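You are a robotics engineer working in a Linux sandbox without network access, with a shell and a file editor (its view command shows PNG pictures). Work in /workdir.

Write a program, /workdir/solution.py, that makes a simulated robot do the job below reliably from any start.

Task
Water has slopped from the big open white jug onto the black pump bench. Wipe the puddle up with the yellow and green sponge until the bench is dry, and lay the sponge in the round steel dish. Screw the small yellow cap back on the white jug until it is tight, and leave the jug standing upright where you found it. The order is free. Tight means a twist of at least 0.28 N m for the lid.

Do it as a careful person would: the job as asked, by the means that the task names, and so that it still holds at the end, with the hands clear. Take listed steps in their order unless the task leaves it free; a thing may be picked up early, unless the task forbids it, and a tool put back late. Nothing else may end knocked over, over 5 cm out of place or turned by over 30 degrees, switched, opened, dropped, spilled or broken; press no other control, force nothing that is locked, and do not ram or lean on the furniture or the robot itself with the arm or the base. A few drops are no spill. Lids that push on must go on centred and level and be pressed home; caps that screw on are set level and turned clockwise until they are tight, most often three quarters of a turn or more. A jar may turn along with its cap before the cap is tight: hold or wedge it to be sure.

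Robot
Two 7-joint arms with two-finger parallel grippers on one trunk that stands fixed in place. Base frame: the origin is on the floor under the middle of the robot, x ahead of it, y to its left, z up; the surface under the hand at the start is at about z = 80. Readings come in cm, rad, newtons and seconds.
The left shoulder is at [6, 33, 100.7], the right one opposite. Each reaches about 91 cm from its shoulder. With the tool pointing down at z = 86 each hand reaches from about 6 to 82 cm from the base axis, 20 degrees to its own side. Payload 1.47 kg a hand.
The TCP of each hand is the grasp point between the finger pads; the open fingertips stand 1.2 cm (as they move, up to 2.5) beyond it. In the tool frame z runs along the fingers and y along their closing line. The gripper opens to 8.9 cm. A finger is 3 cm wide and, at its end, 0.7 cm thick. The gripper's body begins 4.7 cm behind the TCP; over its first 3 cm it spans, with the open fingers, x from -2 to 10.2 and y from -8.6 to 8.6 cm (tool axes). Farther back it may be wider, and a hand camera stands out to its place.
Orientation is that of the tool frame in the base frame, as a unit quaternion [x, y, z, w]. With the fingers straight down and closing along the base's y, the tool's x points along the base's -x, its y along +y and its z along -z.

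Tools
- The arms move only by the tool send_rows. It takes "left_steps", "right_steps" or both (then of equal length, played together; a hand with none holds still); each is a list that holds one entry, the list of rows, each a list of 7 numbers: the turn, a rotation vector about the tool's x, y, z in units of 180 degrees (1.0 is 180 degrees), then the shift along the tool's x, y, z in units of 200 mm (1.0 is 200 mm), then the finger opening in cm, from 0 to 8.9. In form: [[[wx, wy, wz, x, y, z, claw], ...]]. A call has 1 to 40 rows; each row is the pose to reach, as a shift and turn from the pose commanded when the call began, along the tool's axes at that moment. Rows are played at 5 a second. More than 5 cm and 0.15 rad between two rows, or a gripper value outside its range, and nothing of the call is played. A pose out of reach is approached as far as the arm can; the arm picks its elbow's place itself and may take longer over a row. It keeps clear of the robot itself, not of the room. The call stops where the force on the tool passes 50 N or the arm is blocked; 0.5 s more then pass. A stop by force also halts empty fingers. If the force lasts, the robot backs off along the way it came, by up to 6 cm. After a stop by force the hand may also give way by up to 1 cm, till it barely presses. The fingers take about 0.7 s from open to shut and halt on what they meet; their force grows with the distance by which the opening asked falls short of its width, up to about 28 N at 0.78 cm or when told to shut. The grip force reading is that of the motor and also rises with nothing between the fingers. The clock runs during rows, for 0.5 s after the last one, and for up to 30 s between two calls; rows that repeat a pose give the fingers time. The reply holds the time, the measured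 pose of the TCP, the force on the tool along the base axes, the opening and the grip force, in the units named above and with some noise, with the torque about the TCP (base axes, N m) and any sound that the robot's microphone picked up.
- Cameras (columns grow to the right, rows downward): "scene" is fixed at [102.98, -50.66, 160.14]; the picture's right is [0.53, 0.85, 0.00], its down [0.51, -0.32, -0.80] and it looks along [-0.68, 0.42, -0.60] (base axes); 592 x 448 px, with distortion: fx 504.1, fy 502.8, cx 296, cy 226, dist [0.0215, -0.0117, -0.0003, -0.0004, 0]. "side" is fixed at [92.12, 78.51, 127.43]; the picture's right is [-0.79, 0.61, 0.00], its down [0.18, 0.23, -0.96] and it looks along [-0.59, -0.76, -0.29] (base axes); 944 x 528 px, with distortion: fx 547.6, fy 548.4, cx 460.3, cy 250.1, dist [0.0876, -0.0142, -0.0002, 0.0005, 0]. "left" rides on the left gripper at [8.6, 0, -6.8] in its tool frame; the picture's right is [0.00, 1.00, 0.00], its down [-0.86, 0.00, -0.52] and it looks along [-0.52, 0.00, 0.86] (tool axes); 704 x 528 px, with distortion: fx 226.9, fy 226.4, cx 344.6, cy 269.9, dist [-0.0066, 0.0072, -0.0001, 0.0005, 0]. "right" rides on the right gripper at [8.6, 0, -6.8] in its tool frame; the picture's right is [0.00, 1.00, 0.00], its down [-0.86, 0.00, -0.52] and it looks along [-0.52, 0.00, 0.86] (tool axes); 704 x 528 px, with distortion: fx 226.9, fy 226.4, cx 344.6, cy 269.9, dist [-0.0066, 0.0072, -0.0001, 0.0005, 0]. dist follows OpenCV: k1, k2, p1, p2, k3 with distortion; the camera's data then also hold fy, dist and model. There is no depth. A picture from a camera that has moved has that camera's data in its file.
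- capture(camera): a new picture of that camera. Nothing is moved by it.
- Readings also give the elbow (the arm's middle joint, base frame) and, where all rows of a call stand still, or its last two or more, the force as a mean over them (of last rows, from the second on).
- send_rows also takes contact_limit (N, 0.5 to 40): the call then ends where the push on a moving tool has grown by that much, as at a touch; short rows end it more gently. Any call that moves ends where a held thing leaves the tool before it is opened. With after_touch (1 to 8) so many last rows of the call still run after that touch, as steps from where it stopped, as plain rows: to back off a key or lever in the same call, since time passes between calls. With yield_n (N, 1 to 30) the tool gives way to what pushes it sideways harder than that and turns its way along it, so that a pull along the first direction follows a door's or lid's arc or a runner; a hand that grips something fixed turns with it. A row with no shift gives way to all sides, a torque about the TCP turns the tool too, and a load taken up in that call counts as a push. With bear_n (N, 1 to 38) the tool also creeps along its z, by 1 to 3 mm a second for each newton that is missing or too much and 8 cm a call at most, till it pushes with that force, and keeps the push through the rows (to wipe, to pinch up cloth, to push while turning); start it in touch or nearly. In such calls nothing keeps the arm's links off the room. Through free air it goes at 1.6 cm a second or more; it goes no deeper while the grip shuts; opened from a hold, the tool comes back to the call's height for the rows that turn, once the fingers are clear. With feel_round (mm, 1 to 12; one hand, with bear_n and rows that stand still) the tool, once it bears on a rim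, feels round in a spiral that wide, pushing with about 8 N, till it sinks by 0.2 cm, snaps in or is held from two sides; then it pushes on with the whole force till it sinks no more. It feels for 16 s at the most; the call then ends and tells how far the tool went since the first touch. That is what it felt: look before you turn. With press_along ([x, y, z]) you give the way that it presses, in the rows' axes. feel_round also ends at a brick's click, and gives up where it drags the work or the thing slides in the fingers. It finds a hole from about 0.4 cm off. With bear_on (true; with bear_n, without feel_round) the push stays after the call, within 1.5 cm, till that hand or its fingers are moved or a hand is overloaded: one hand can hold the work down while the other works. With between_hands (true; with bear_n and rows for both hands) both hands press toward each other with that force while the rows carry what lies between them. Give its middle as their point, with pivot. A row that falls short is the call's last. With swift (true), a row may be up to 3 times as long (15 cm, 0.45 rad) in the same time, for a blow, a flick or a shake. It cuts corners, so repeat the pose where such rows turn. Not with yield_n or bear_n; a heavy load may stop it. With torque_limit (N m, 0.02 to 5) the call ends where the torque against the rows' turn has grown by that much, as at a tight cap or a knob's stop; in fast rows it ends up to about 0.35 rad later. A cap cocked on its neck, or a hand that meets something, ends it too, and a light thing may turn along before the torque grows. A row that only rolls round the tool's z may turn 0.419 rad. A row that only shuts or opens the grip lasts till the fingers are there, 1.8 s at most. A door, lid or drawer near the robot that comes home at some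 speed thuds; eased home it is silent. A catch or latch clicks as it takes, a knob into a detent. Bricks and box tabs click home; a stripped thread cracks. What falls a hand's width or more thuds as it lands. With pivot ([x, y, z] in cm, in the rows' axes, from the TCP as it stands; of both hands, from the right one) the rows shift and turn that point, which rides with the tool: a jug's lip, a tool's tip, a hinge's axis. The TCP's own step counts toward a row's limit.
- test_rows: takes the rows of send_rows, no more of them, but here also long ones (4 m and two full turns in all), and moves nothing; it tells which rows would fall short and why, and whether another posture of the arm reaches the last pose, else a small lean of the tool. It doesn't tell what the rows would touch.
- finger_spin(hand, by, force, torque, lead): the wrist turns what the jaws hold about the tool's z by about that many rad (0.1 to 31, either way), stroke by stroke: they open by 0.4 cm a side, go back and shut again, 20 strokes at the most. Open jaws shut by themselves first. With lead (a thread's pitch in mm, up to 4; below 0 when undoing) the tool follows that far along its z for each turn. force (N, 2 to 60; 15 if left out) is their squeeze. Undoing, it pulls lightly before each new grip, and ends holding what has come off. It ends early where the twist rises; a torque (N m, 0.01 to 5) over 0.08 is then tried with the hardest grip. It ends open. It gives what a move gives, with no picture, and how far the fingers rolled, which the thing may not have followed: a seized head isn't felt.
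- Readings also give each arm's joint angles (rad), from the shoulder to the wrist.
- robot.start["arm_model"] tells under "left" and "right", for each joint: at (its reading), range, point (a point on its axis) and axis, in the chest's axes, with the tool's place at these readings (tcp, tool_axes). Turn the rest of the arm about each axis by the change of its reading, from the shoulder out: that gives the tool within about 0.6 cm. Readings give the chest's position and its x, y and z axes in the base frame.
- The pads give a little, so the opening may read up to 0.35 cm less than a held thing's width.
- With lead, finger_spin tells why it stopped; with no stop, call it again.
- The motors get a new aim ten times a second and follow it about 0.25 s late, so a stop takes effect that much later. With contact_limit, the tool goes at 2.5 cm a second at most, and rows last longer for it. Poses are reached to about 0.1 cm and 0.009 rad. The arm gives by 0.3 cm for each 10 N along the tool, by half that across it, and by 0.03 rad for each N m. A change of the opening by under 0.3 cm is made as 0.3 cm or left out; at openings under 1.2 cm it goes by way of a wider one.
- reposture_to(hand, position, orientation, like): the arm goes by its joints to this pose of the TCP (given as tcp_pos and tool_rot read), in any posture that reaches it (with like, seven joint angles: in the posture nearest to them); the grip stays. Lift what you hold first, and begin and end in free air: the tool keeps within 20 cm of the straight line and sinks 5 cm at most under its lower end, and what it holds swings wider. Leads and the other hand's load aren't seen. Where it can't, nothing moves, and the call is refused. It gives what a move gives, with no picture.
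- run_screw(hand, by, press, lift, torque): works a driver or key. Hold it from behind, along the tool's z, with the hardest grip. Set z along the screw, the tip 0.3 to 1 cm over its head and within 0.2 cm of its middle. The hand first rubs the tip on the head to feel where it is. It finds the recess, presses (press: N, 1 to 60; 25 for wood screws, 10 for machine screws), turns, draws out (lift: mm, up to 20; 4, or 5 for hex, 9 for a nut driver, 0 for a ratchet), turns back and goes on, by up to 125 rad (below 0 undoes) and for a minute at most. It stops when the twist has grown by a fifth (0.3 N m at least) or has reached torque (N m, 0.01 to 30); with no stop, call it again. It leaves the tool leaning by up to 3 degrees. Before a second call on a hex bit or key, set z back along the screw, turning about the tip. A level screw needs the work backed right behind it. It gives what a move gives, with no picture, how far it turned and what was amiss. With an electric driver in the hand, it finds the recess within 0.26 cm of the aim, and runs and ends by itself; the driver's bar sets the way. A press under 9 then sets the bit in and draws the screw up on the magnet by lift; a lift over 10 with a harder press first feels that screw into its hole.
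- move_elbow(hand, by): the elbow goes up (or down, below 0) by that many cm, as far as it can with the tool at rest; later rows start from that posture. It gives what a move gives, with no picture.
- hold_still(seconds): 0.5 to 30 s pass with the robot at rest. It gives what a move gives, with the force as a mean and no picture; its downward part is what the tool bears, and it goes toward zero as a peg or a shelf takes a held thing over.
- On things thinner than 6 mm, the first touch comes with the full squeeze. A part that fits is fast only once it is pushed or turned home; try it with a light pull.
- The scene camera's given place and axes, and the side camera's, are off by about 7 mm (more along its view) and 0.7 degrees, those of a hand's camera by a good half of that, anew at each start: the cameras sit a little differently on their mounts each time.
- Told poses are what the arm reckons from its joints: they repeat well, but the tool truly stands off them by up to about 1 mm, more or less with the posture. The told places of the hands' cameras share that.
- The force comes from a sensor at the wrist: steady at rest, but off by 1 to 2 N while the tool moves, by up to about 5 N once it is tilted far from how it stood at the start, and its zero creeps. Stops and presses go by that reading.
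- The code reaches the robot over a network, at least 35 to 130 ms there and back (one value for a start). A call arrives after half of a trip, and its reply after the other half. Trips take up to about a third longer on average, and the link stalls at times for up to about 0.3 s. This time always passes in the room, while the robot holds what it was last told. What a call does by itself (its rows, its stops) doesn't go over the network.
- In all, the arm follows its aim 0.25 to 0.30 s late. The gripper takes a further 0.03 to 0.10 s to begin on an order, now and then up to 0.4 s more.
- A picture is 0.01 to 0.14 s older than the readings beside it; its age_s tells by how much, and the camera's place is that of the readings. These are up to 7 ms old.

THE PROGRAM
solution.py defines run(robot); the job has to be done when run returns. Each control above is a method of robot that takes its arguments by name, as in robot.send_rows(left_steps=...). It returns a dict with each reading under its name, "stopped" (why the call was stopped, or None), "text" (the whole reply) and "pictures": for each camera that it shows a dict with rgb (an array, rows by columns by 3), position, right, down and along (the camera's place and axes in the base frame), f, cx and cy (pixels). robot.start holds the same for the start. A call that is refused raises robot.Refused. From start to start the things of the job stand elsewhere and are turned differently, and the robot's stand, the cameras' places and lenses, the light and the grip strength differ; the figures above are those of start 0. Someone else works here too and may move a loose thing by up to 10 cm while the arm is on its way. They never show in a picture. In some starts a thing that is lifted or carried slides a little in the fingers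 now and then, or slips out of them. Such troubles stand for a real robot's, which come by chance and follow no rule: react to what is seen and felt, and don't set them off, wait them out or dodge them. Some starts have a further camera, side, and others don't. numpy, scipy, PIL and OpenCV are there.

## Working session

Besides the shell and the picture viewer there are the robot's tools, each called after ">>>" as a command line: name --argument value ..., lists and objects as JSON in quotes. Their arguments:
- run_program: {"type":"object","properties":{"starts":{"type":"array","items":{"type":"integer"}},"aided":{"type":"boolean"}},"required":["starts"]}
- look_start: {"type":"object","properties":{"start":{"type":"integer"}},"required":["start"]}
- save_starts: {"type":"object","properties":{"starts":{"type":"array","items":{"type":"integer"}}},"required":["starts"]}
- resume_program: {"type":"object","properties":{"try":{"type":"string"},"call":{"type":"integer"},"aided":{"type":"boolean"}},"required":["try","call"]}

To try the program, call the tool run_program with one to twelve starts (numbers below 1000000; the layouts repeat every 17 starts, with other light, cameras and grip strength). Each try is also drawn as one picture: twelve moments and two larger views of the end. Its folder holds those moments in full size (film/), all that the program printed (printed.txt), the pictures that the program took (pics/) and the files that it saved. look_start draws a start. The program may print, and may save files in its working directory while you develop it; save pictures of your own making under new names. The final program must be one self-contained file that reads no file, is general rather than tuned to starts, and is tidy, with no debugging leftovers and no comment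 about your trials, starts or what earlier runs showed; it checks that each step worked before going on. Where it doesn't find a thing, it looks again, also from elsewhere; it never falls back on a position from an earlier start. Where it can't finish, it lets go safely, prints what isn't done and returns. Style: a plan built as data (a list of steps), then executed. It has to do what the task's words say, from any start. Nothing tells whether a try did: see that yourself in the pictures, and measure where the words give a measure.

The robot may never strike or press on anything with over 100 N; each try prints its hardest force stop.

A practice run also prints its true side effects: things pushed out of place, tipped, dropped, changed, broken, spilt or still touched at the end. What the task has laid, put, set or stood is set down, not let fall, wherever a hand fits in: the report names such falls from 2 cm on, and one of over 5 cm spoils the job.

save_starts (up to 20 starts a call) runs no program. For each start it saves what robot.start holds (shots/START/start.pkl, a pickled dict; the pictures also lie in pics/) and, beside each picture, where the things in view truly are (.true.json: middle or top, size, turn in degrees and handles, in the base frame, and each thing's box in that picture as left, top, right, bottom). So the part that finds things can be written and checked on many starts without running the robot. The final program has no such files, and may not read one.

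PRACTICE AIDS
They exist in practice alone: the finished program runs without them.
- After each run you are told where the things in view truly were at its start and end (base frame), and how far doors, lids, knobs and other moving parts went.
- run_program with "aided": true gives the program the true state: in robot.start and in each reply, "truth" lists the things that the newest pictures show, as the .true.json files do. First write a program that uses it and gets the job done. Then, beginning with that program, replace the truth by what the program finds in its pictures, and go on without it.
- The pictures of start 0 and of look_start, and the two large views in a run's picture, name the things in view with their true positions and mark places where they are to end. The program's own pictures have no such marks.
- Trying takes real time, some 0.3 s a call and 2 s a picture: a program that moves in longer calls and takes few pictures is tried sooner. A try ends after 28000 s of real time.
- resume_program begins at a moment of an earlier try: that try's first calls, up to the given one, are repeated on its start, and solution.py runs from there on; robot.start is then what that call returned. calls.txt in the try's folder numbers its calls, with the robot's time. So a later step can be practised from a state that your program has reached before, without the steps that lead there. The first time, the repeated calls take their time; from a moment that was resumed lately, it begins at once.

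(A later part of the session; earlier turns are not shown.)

View /workdir/pics/m_left_a.png

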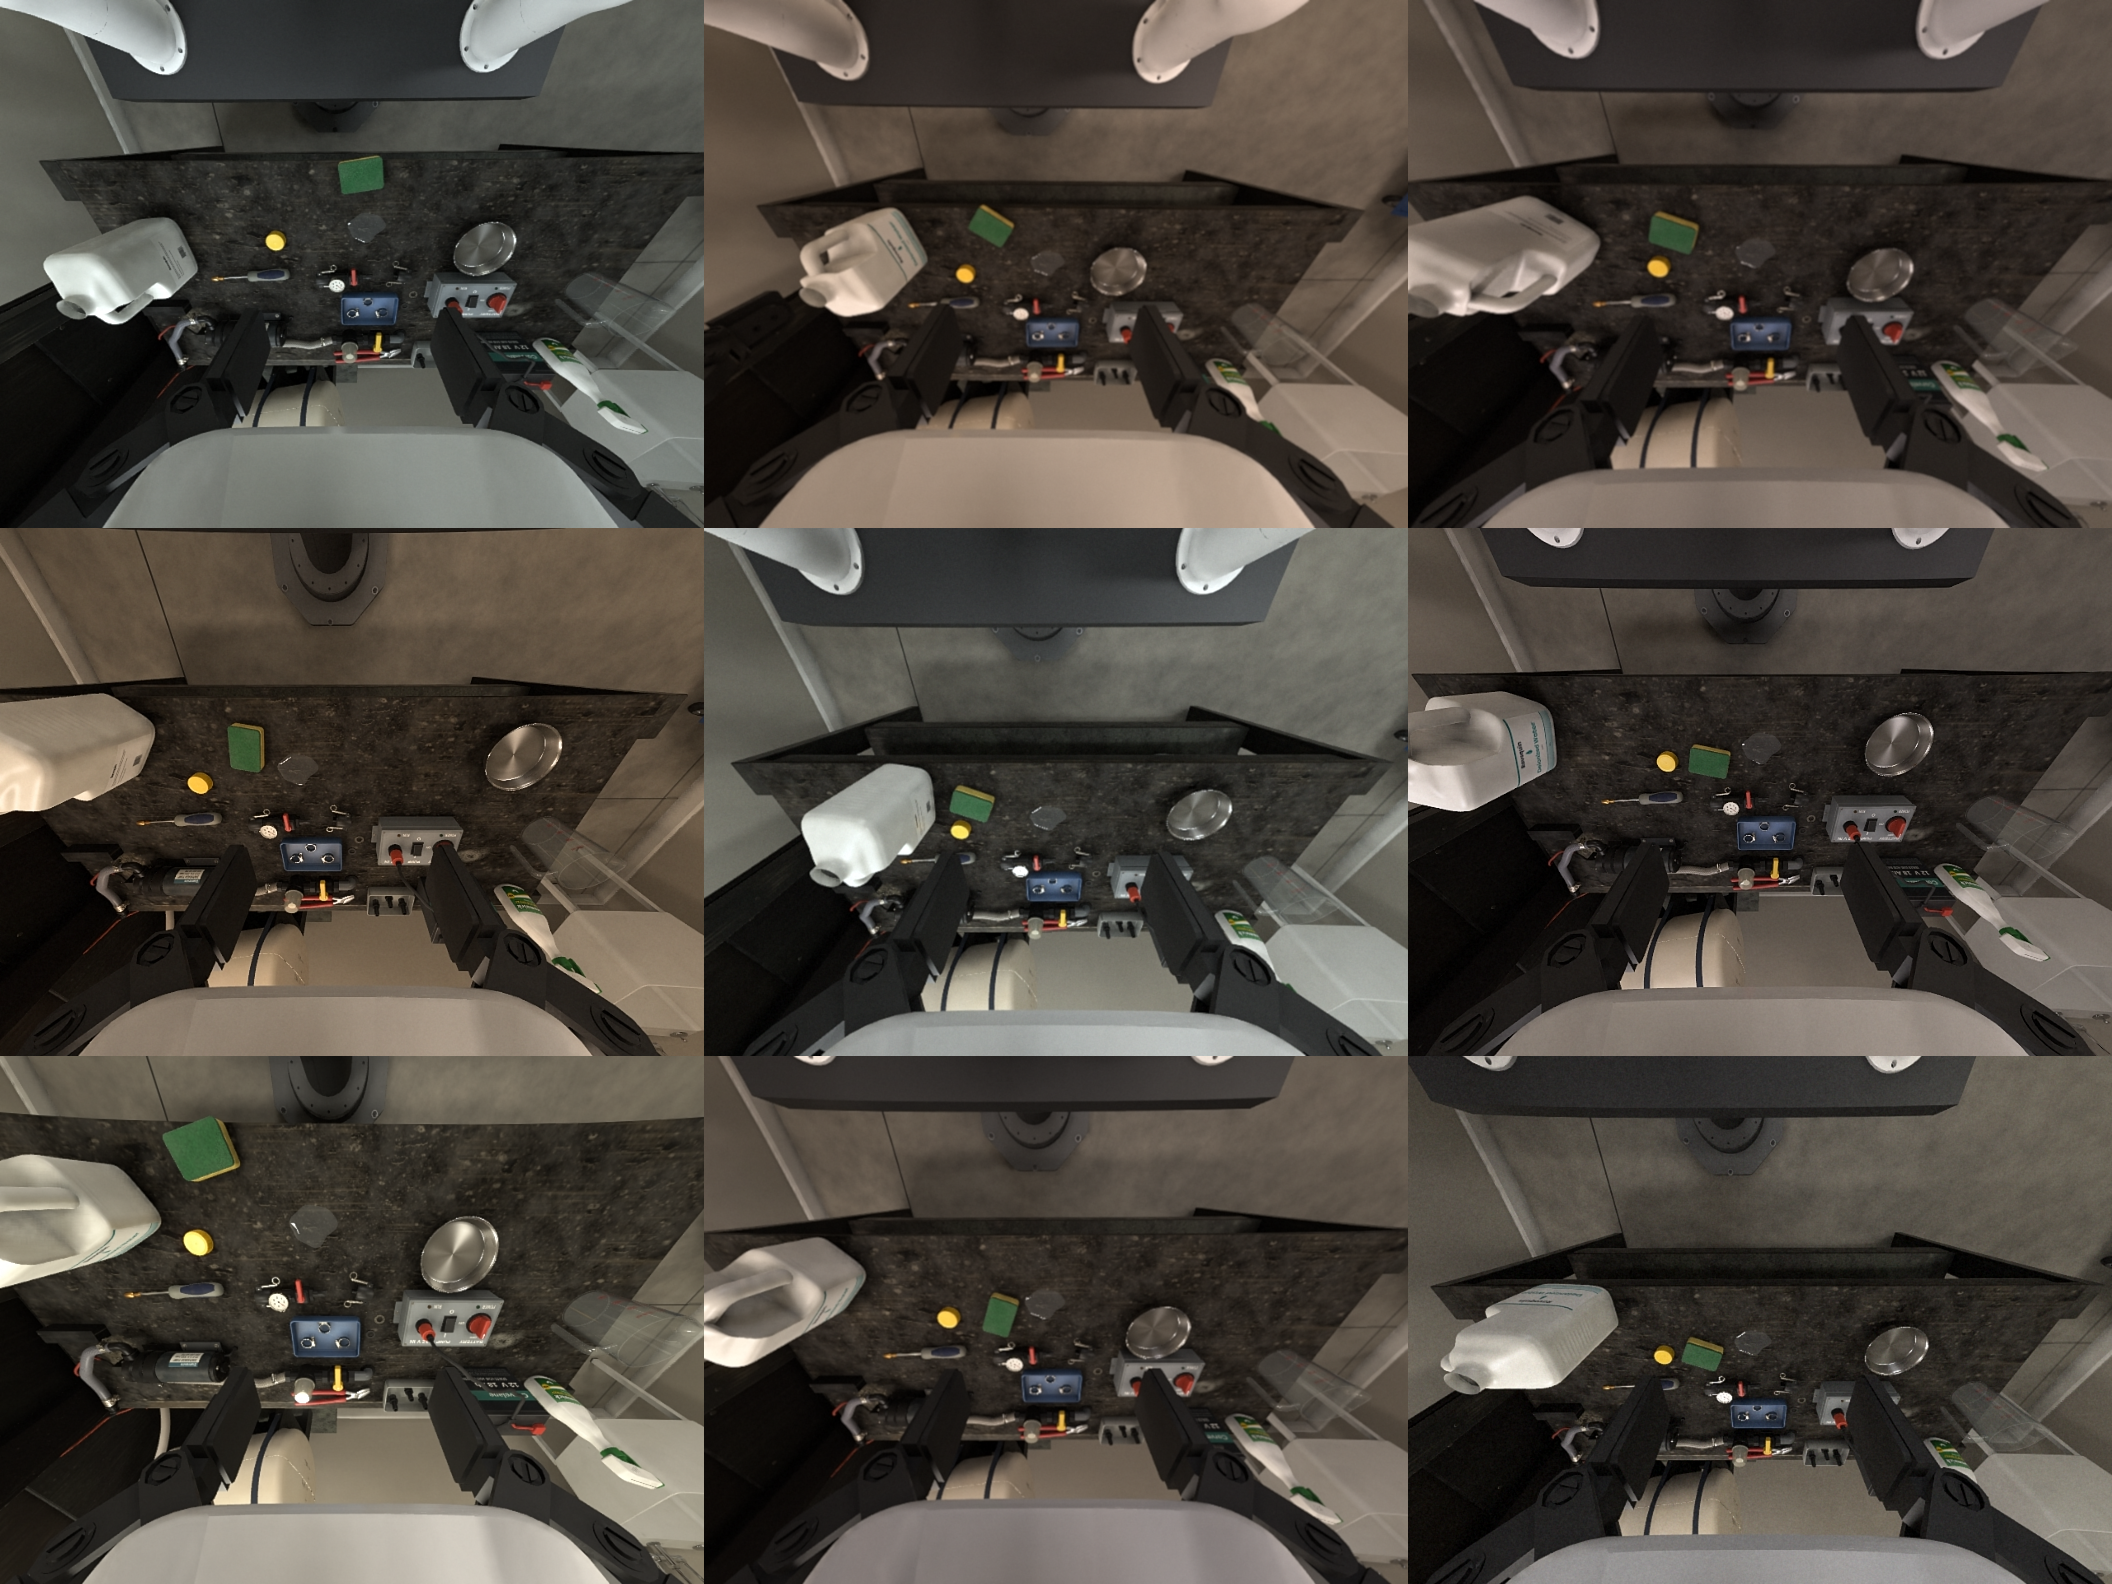

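View /workdir/pics/m_left_b.png

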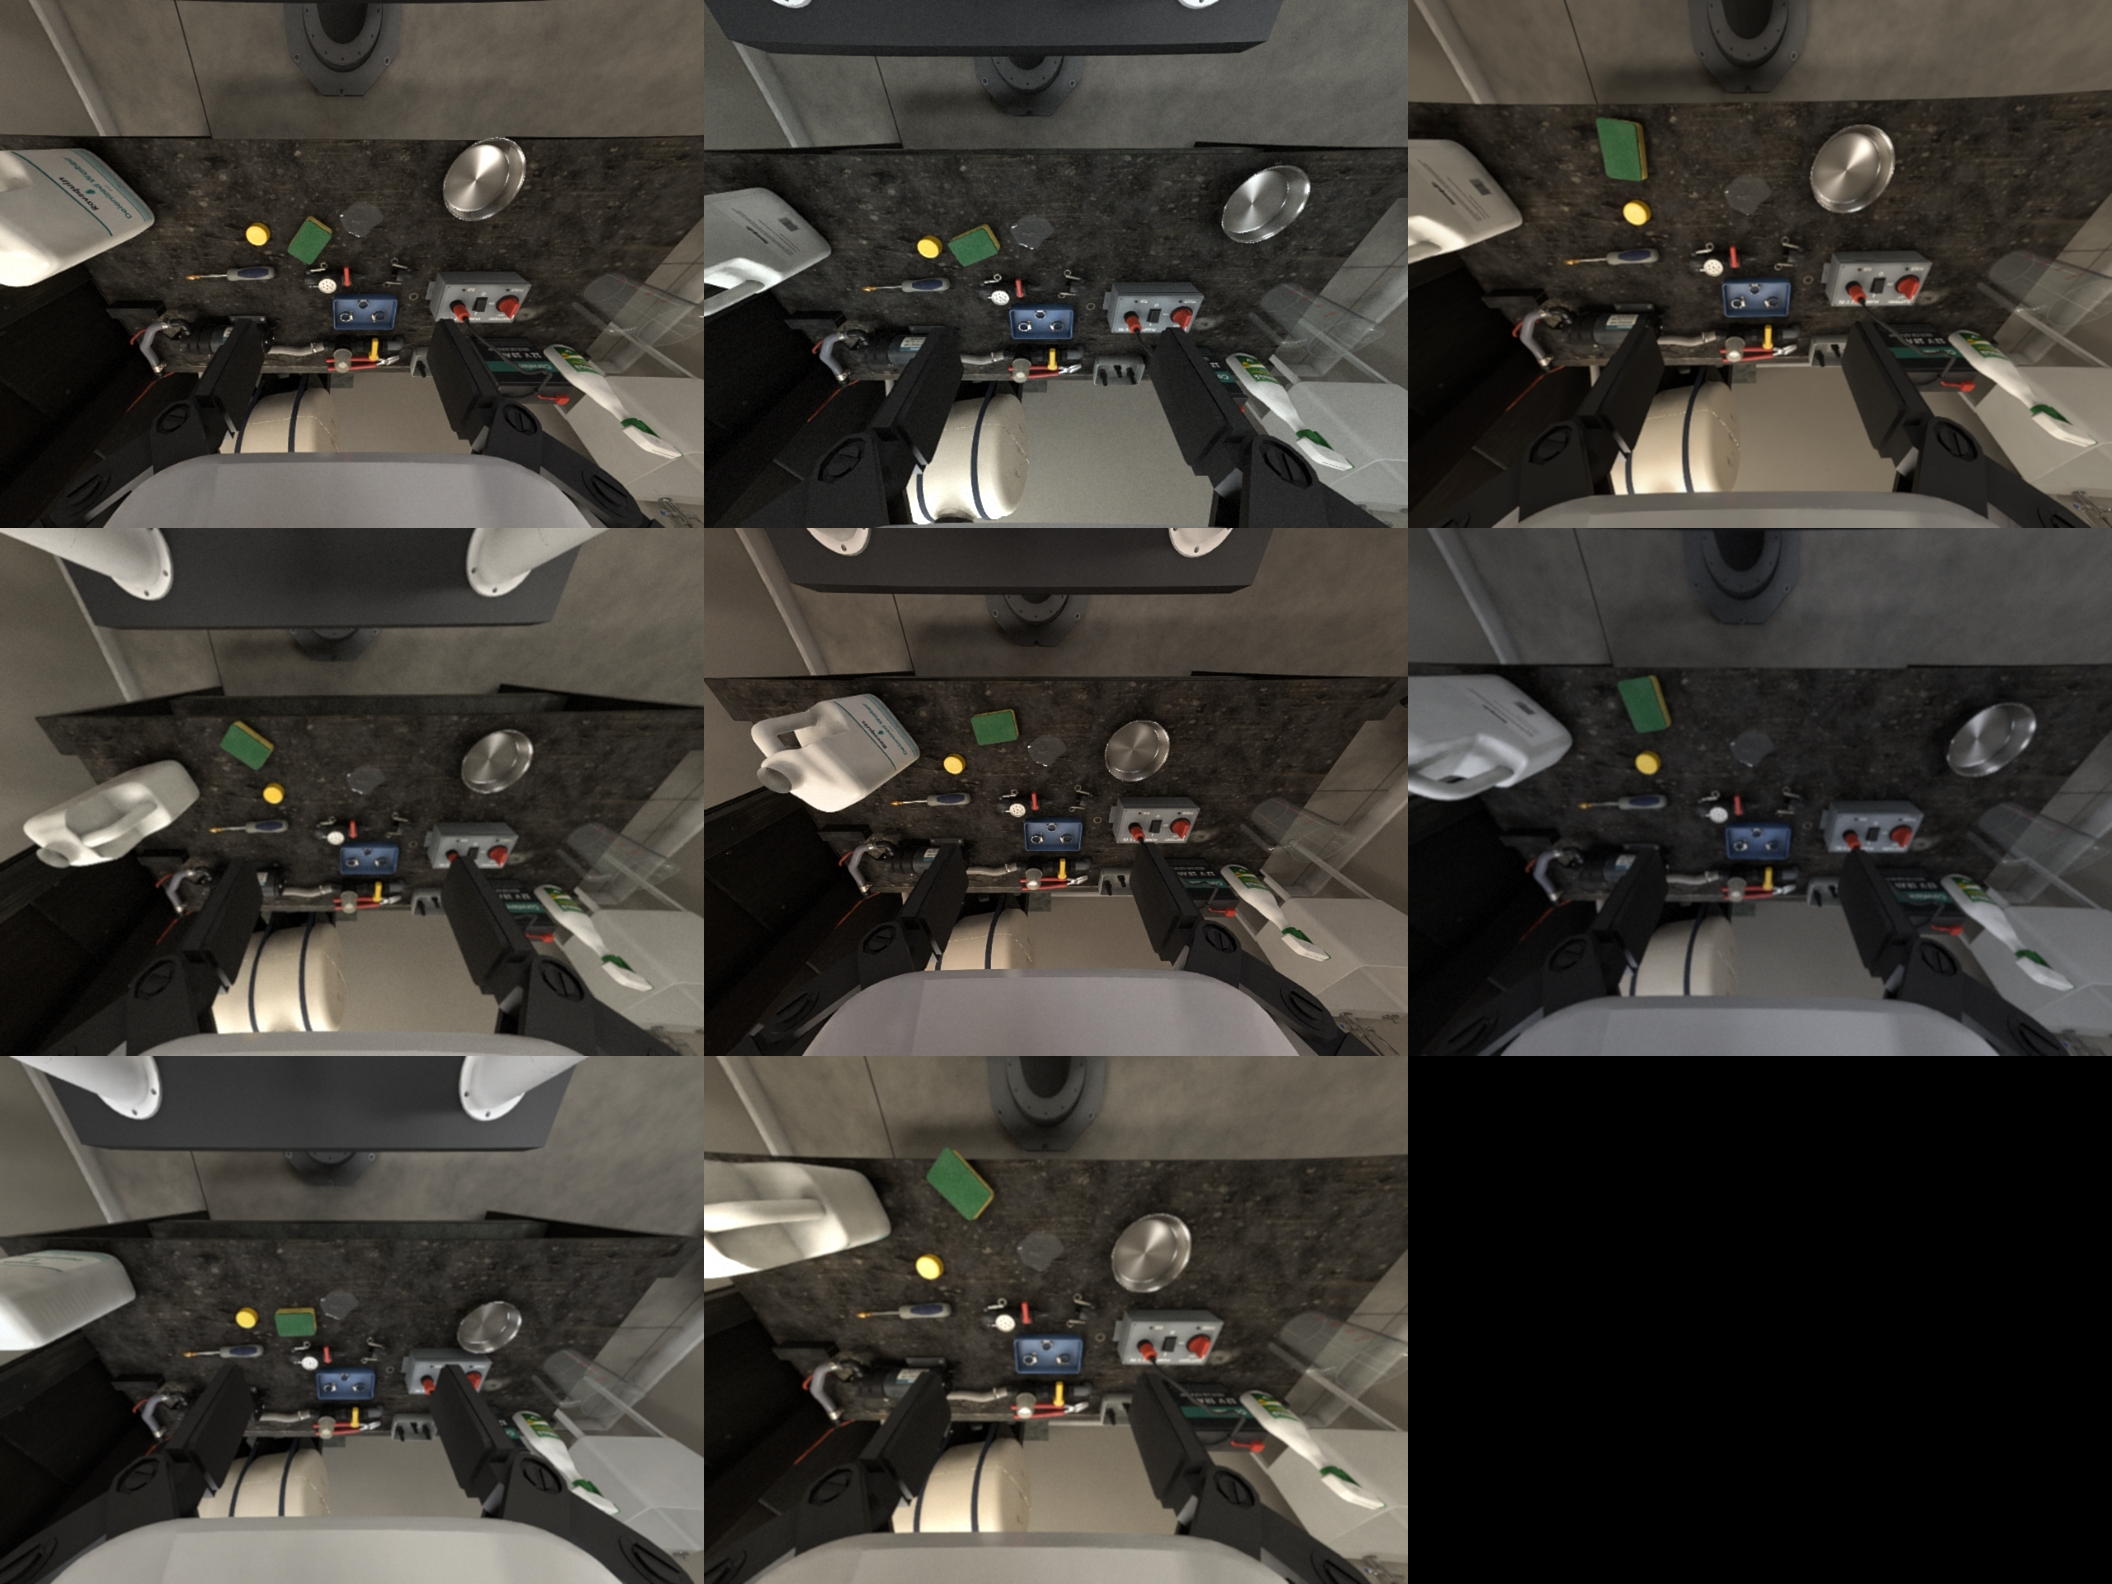

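View /workdir/pics/m_scene_a.png

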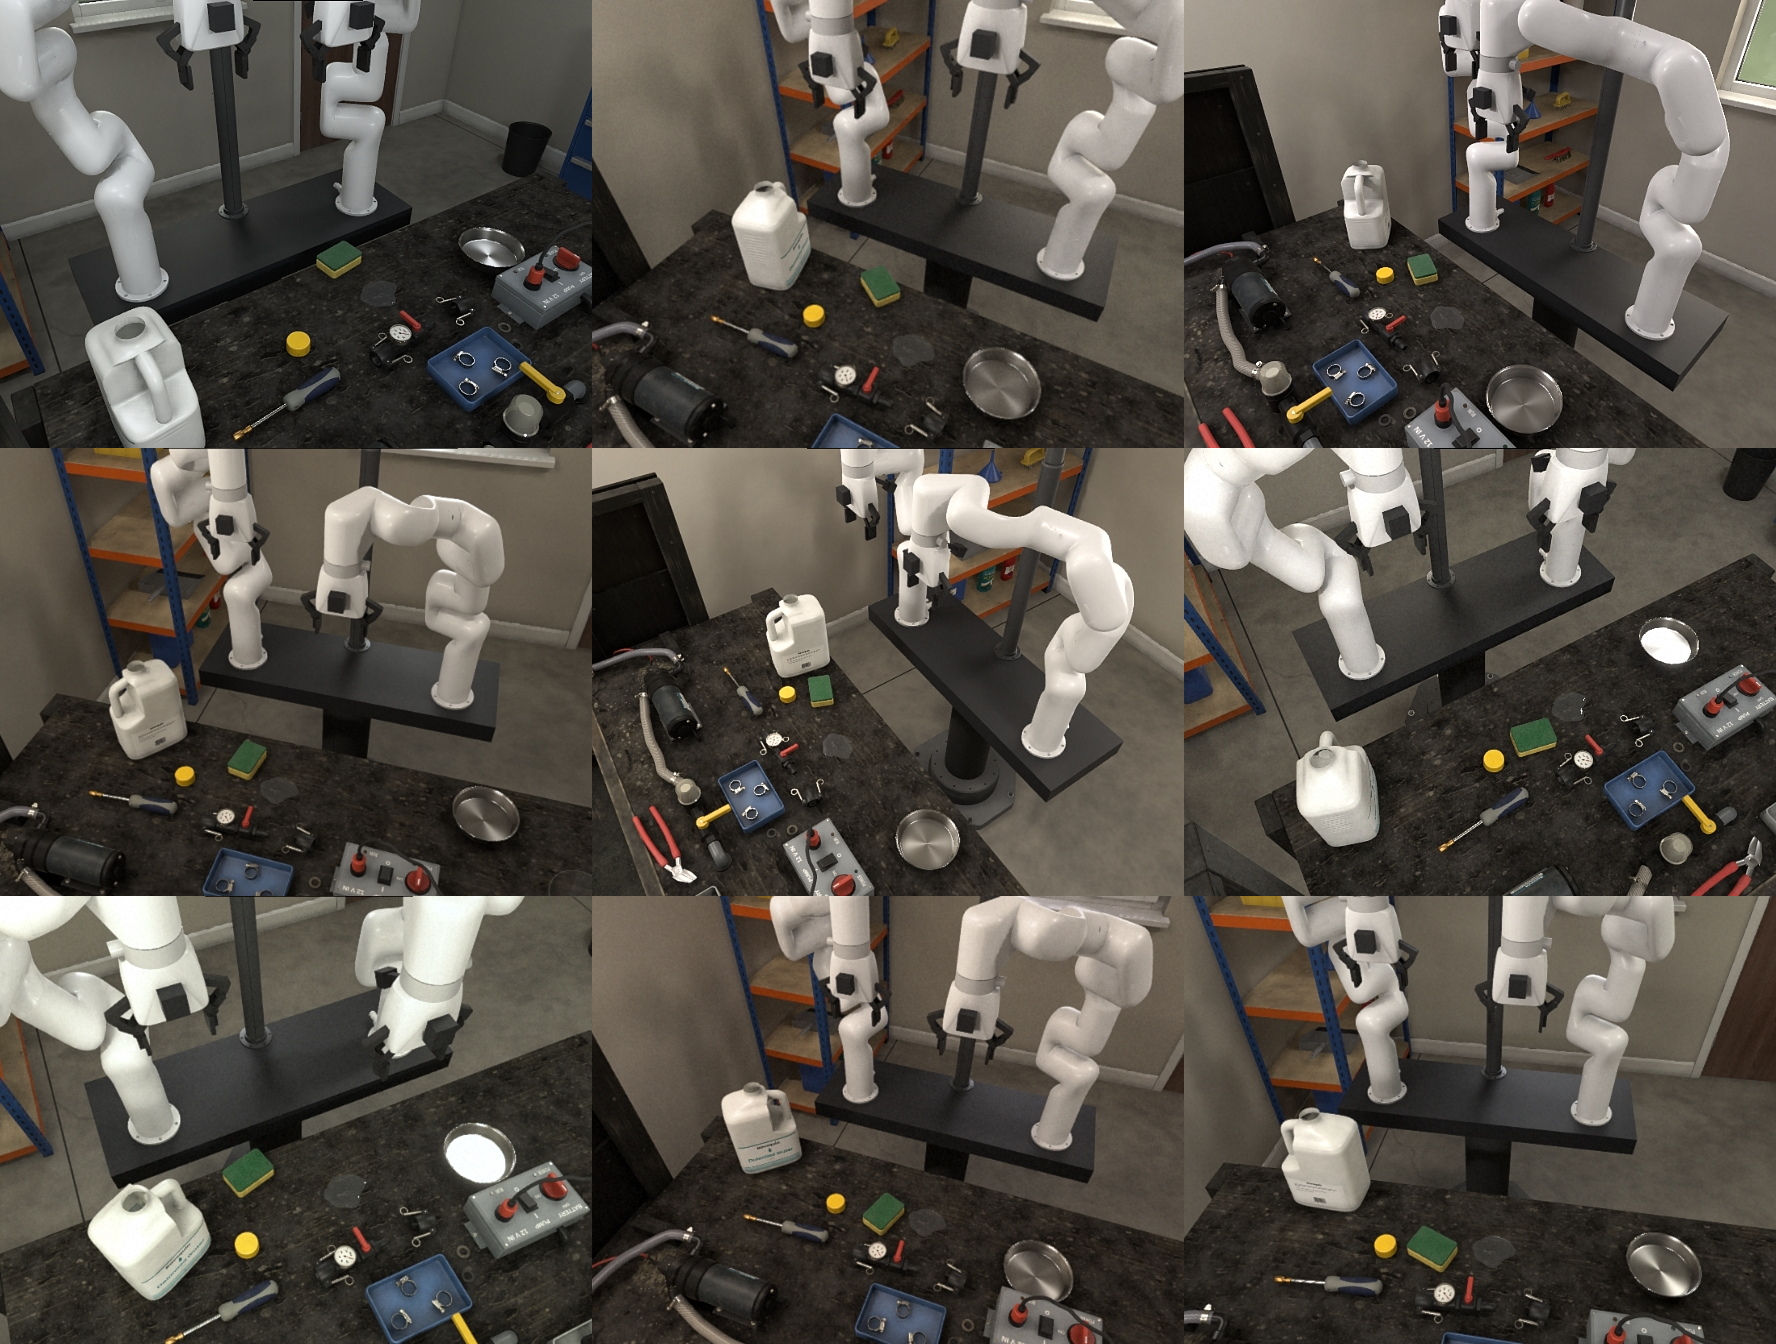

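View /workdir/pics/m_scene_b.png

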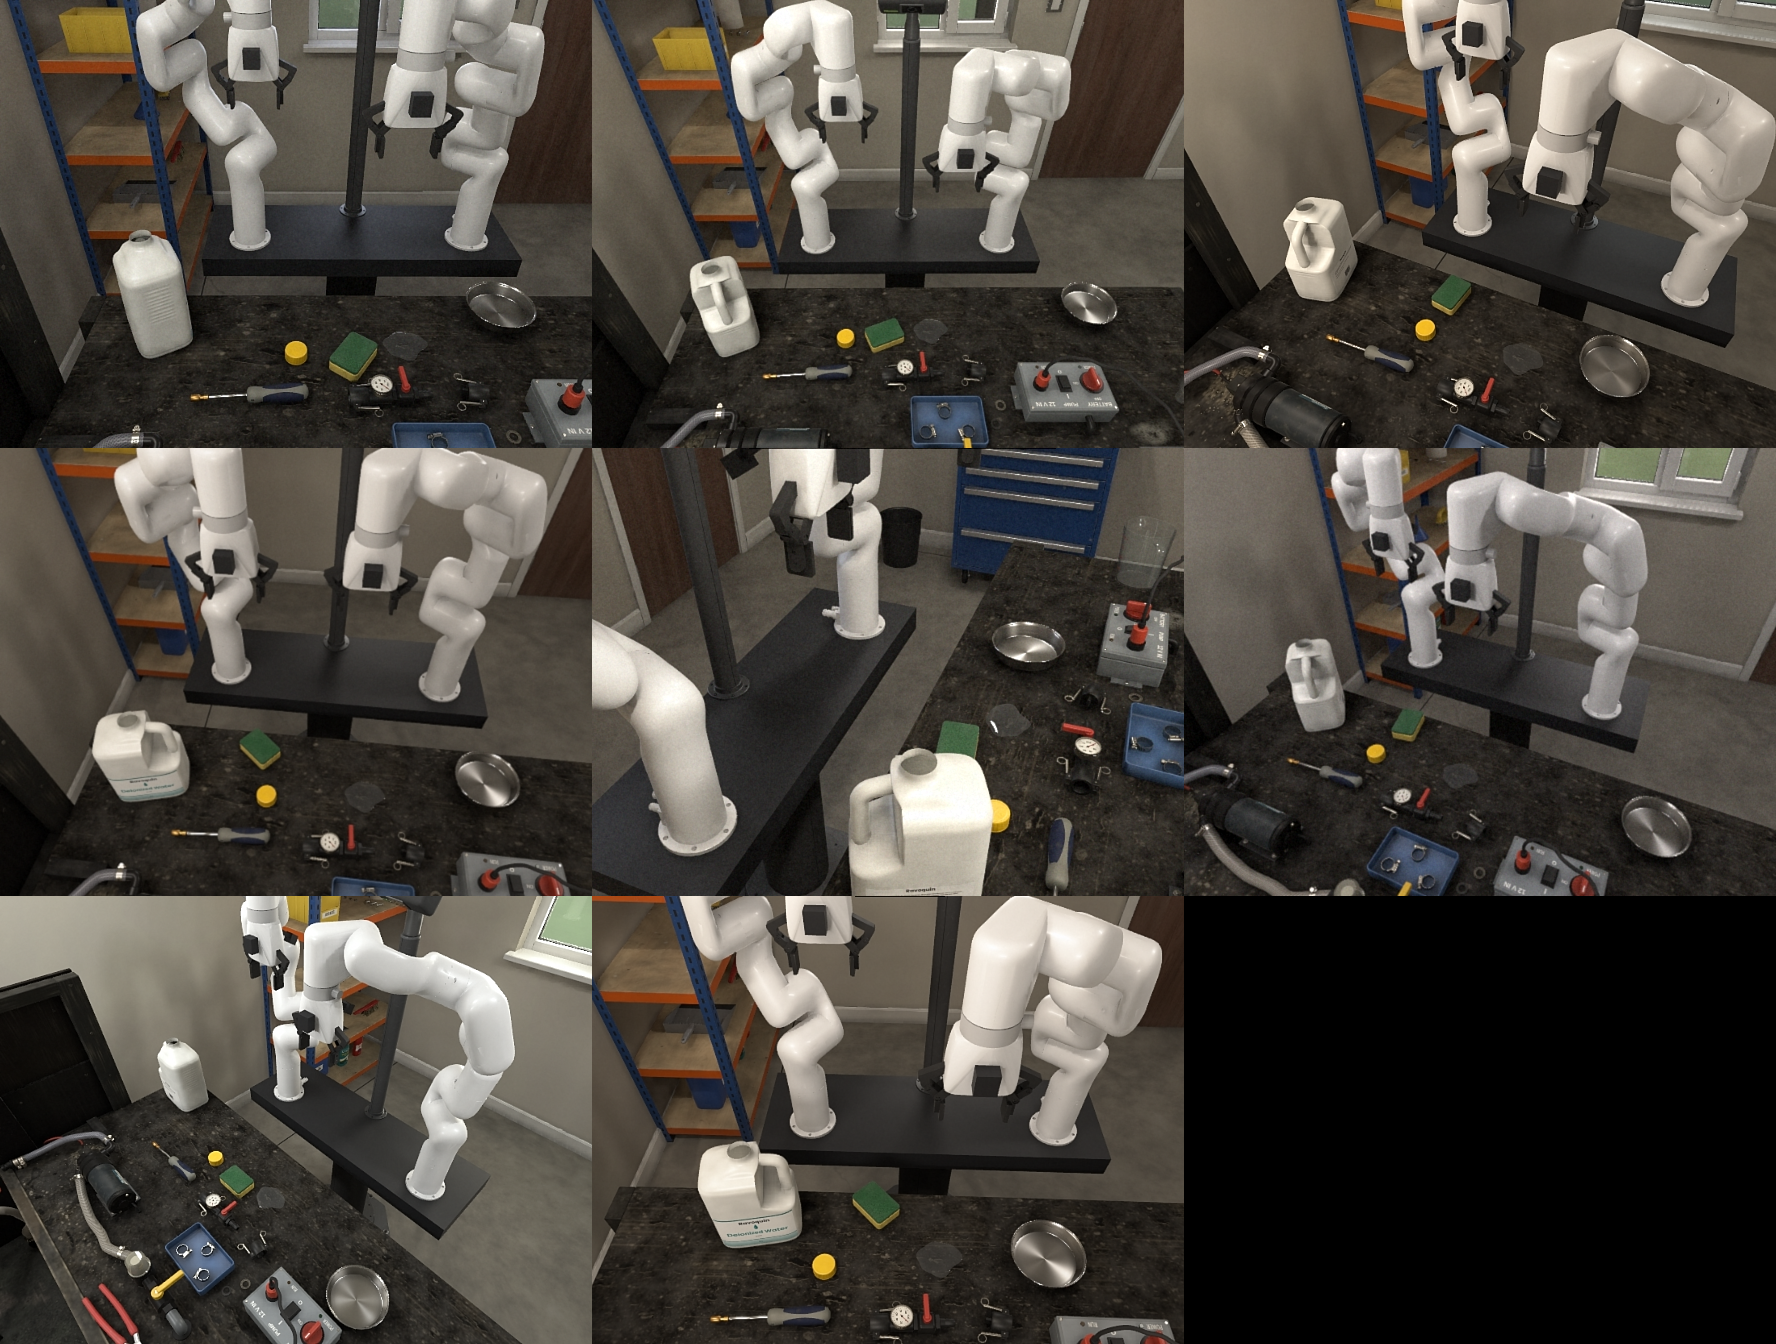

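```bash
cd /workdir; mkdir -p dev; cat > dev/lib0.py <<'E'
import numpy as np, cv2, pickle, time
from scipy.spatial.transform import Rotation as Rot

DOWN = np.diag([-1.0, 1.0, -1.0])
def down(yaw):
    return Rot.from_euler('z', yaw).as_matrix() @ DOWN
def yaw_of(R):
    return np.arctan2(-R[1,0], -R[0,0])
def wrap(a): return (a+np.pi)%(2*np.pi)-np.pi

class Rig:
    def __init__(s, robot):
        s.robot=robot; s.last=robot.start; s.grip={h:(8.9 if robot.start[h+'_gripper_width']>8.5 else 0) for h in ('left','right')}; s.n=0
    def pos(s,h): return np.array(s.last[h+'_tcp_pos'],float)
    def rot(s,h): return Rot.from_quat(s.last[h+'_tool_rot']).as_matrix()
    def yaw(s,h):
        # unwrapped
        y=yaw_of(s.rot(h)); j=s.last[h+'_joint angles']
        guess = (j[0]+j[2]-j[6]-np.pi) if h=='right' else -(j[0]+j[2]-j[6]-np.pi)
        return guess+wrap(y-guess)
    def rows(s,h,poses,grip):
        p0,R0=s.pos(h),s.rot(h)
        return [[*(Rot.from_matrix(R0.T@R).as_rotvec()/np.pi),*(R0.T@(p-p0)/20),float(grip)] for p,R in poses]
    def send(s,h,poses,grip=None,**kw):
        if grip is not None: s.grip[h]=grip
        for i in range(0,len(poses),40):
            rows=[[float(v) for v in r] for r in s.rows(h,poses[i:i+40],s.grip[h])]
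            s.last=s.robot.send_rows(**{h+'_steps':[rows]},**kw)
            if s.last['stopped']: print('STOP',s.last['stopped']); break
        return s.last
    def go(s,h,p=None,yaw=None,grip=None,step=4.0,dyaw=0.14,hold=0,**kw):
        p0,y0=s.pos(h),s.yaw(h)
        p=p0 if p is None else np.array(p,float); yaw=y0 if yaw is None else yaw
        n=max(1,int(np.ceil(max(np.linalg.norm(p-p0)/step,abs(yaw-y0)/dyaw))))
        poses=[(p0+(p-p0)*i/n,down(y0+(yaw-y0)*i/n)) for i in range(1,n+1)]
        poses+= [poses[-1]]*hold
        return s.send(h,poses,grip,**kw)
    def shot(s,cam,tag=''):
        r=s.robot.capture(camera=cam)
        s.last=r if 'left_tcp_pos' in r else s.last
        pic=r['pictures'][cam]
        pickle.dump(dict(pic=pic,read={k:v for k,v in r.items() if k!='pictures'}),open(f'shot_{s.n:02d}_{cam}_{tag}.pkl','wb')); s.n+=1
        return pic
    def show(s,h,tag=''):
        r=s.last
        print(tag,'t',r['clock'],h,r[h+'_tcp_pos'],'yaw %.2f'%s.yaw(h),'F',r[h+'_contact_force'],'M',r[h+'_moment'],'w',r[h+'_gripper_width'],r[h+'_gripper_force'],'j',r[h+'_joint angles'],'stop',r['stopped'])

def rays(pic,uv):
    K=np.array([[pic['f'],0,pic['cx']],[0,pic.get('fy',pic['f']),pic['cy']],[0,0,1]])
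    n=cv2.undistortPoints(np.asarray(uv,float).reshape(-1,1,2),K,np.asarray(pic.get('dist',np.zeros(5)),float)).reshape(-1,2)
    return n[:,:1]*pic['right']+n[:,1:]*pic['down']+pic['along']
def onplane(pic,uv,z):
    d=rays(pic,uv); return pic['position']+d*((z-pic['position'][2])/d[:,2:])
def project(pic,P):
    q=np.asarray(P,float).reshape(-1,3)-pic['position']
    z=np.maximum(q@pic['along'],1e-3); x=q@pic['right']/z; y=q@pic['down']/z
    k1,k2,p1,p2,k3=pic['dist']; r2=x*x+y*y; g=1+r2*(k1+r2*(k2+r2*k3))
    return np.c_[pic['f']*(x*g+2*p1*x*y+p2*(r2+2*x*x))+pic['cx'],pic['fy']*(y*g+p1*(r2+2*y*y)+2*p2*x*y)+pic['cy']]
def ortho(pic,c,z,half,res):
    n=int(round(2*half/res)); a=(np.arange(n)-(n-1)/2)*res
    X,Y=np.meshgrid(c[0]+a,c[1]+a,indexing='ij')
    uv=project(pic,np.c_[X.ravel(),Y.ravel(),np.full(X.size,z)]).astype(np.float32).reshape(n,n,2)
    return cv2.remap(pic['rgb'],uv[...,0],uv[...,1],cv2.INTER_CUBIC)
E
cat > dev/e1.py <<'E'
def run(robot):
    r=Rig(robot)
    T={t['name']:t for t in robot.start['truth']} if isinstance(robot.start['truth'],list) else robot.start['truth']
    print(T)
    jug=np.array(T['water jug']['centre'])
    t0=time.time()
    r.go('right',[jug[0],jug[1],125],-np.pi/2); r.show('right'); print(r.last['text']); print(list(r.last), list(r.last['pictures']), time.time()-t0)
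    r.shot('right','jug'); print(r.last['text'], time.time()-t0)
    r.go('right',[jug[0],jug[1],114],-np.pi/2); r.show('right'); r.shot('right','jug'); print(r.last.get('truth'))
    r.go('right',[jug[0],jug[1],114],-3*np.pi/2); r.show('right'); r.shot('right','jug')
    r.go('right',[jug[0],jug[1],125],-np.pi); r.show('right')
    r.go('right',[47,-16,115],-np.pi); r.show('right')
    r.go('right',[47,-16,90],-np.pi); r.show('right'); r.shot('right','cap'); print(r.last.get('truth'))
    r.go('right',[40,-30,125],-np.pi); r.show('right')
    r.go('left',[45,6,105],0); r.show('left'); r.shot('left','pud')
    r.go('left',[45,6,92],0); r.show('left'); r.shot('left','pud'); print(r.last.get('truth'))
    r.go('left',[45,6,92],np.pi/2); r.show('left'); r.shot('left','pud')
    r.go('left',[48,38,100],np.pi/2); r.show('left'); r.shot('left','dish')
E
cat dev/lib0.py dev/e1.py > solution.py
```

```text
(no output)
```

>>> run_program --starts '[0]' --aided true

```text
start 0: the program ran to its end; ended at 29 s after 19 calls; force stops 0; side effects: sponge was laid on the spill, not wiped over it; picture: runs/002_start0/film.png
truly, at the start (base frame, cm): sponge middle [30.9, 7.8, 81.6]; steel parts dish middle [48.6, 39.5, 82.1], turned -147.0 degrees; water jug middle [49.3, -43.8, 93.4], turned 4.0 degrees
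truly, at the end (base frame, cm): sponge middle [30.9, 7.8, 81.6]; steel parts dish middle [48.6, 39.5, 82.1], turned -147.0 degrees; water jug middle [49.3, -43.8, 93.4], turned 4.0 degrees; battery plug middle [63.5, 33.7, 89.3], turned 90.0 degrees; pump rocker switch middle [63.1, 39.4, 86.9], turned to -12.0 degrees (shut -12.0, open 12.0); battery isolator knob middle [63.0, 46.1, 87.7], turned to 0.0 degrees (shut 0.0, open 90.0); battery lead middle [69.4, 44.3, 98.7]; dust cap second cam lever middle [54.9, 19.8, 81.8], turned to -0.0 degrees (shut 0.0, open 125.0); dust cap middle [57.5, 20.1, 81.8], turned -10.0 degrees; dust cap first cam lever middle [59.9, 18.9, 81.8], turned to -0.0 degrees (shut 0.0, open 125.0); worn rubber gasket middle [65.5, 25.0, 80.2], turned 90.0 degrees; new rubber gasket middle [70.0, 23.0, 80.2], turned 90.0 degrees; test valve lever middle [56.6, 6.5, 84.5], turned to 0.0 degrees (shut 0.0, open 90.0); hose clamp middle [67.2, 11.0, 80.9], turned -170.0 degrees; hose clamp middle [72.1, 15.7, 80.9], turned -70.0 degrees; spare clamp screw middle [66.0, 9.6, 80.9], turned to 0.0 degrees (shut 0.0, open 720.0)
truly, parts that move: pump outlet clamp screw turns from 0 (shut) to 720 (open) degrees: 630 at the start, 630 to 630 on the way, 630 at the end; gauge coupler first cam lever turns from 0 (shut) to 125 (open) degrees: 0 at the start, 0 to 0 on the way, 0 at the end; gauge coupler second cam lever turns from 0 (shut) to 125 (open) degrees: 0 at the start, 0 to 0 on the way, 0 at the end; test valve lever turns from 0 (shut) to 90 (open) degrees: 0 at the start, 0 to 0 on the way, 0 at the end; spare clamp screw turns from 0 (shut) to 720 (open) degrees: 0 at the start, 0 to 0 on the way, 0 at the end; spare clamp screw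 turns from 0 (shut) to 720 (open) degrees: 0 at the start, 0 to 0 on the way, 0 at the end; dust cap second cam lever turns from 0 (shut) to 125 (open) degrees: -0 at the start, -0 to -0 on the way, -0 at the end; dust cap first cam lever turns from 0 (shut) to 125 (open) degrees: -0 at the start, -0 to -0 on the way, -0 at the end
lve lever', 'centre': [56.6, 6.5, 84.5], 'handles': [[55.1, 6.4, 84.5]], 'moves': 'turns', 'axis': [0.0, 0.0, -1.0], 'pivot': [58.1, 6.6, 83.8], 'now': 0.0, 'shut_open': [0.0, 90.0]}, {'name': 'gauge coupler first cam lever', 'centre': [55.9, -0.9, 81.8], 'handles': [[55.7, 0.6, 81.8]], 'moves': 'turns', 'axis': [0.0, 0.0, 1.0], 'pivot': [56.5, -3.0, 81.8], 'now': 0.0, 'shut_open': [0.0, 125.0]}, {'name': 'gauge coupler', 'centre': [58.2, 4.0, 82.7], 'size': [4.1, 5.4, 16.0], 'yaw': -177.0, 'tilt': 90, 'foot_top_z': [80.0, 85.3]}, {'name': 'dust cap second cam lever', 'centre': [54.9, 19.8, 81.8], 'handles': [[54.5, 18.3, 81.8]], 'moves': 'turns', 'axis': [0.0, 0.0, -1.0], 'pivot': [55.7, 21.7, 81.8], 'now': -0.0, 'shut_open': [0.0, 125.0]}, {'name': 'gauge coupler second cam lever', 'centre': [61.0, -0.7, 81.8], 'handles': [[61.0, 0.8, 81.8]], 'moves': 'turns', 'axis': [0.0, 0.0, -1.0], 'pivot': [60.6, -2.7, 81.8], 'now': 0.0, 'shut_open': [0.0, 125.0]}, {'name': 'dust cap', 'centre': [57.5, 20.1, 81.8], 'size': [3.7, 3.7, 4.8], 'yaw': -10.0, 'tilt': 90, 'foot_top_z': [80.0, 83.7]}, {'name': 'dust cap first cam lever', 'centre': [59.9, 18.9, 81.8], 'handles': [[59.7, 17.4, 81.8]], 'moves': 'turns', 'axis': [0.0, 0.0, 1.0], 'pivot': [59.8, 21.0, 81.8], 'now': -0.0, 'shut_open': [0.0, 125.0]}, {'name': 'lid', 'centre': [47.0, -14.0, 81.1], 'size': [4.8, 4.8, 2.2], 'yaw': 90.0, 'tilt': 0, 'foot_top_z': [80.0, 82.2]}, {'name': 'spare clamp screw',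 'centre': [66.0, 9.6, 80.9], 'moves': 'turns', 'axis': [-0.17, 0.98, 0.0], 'pivot': [66.1, 9.3, 80.9], 'now': 0.0, 'shut_open': [0.0, 720.0]}, {'name': 'hose clamp', 'centre': [67.2, 11.0, 80.9], 'size': [3.7, 2.9, 1.1], 'yaw': -170.0, 'tilt': 0, 'foot_top_z': [80.4, 81.5]}, {'name': 'clamp tray', 'centre': [70.0, 11.5, 81.5], 'size': [17.0, 11.0, 3.0], 'yaw': 90.0, 'tilt': 0, 'foot_top_z': [80.0, 83.0]}, {'name': 'spare clamp screw', 'centre': [70.7, 7.9, 80.9], 'moves': 'turns', 'axis': [0.98, 0.17, 0.0], 'pivot': [70.4, 7.8, 80.9], 'now': 0.0, 'shut_open': [0.0, 720.0]}, {'name': 'nut driver', 'centre': [57.8, -22.8, 81.6], 'size': [22.4, 3.2, 3.2], 'yaw': 94.0, 'tilt': 0, 'foot_top_z': [80.0, 83.2]}]
 t 26.7 left [45.03, 6.0, 91.97] yaw 1.57 F [0.0, -0.2, -0.2] M [0.03, 0.0, 0.0] w 8.88 0.2 j [0.654, 0.068, -0.049, 2.101, 0.003, 0.974, -0.965] stop None
 t 29.3 left [48.04, 38.06, 99.97] yaw 1.57 F [0.1, -0.2, 0.0] M [0.03, 0.01, 0.01] w 8.88 0.1 j [0.407, -0.199, -0.489, 2.133, -0.096, 1.185, -1.613] stop None
```

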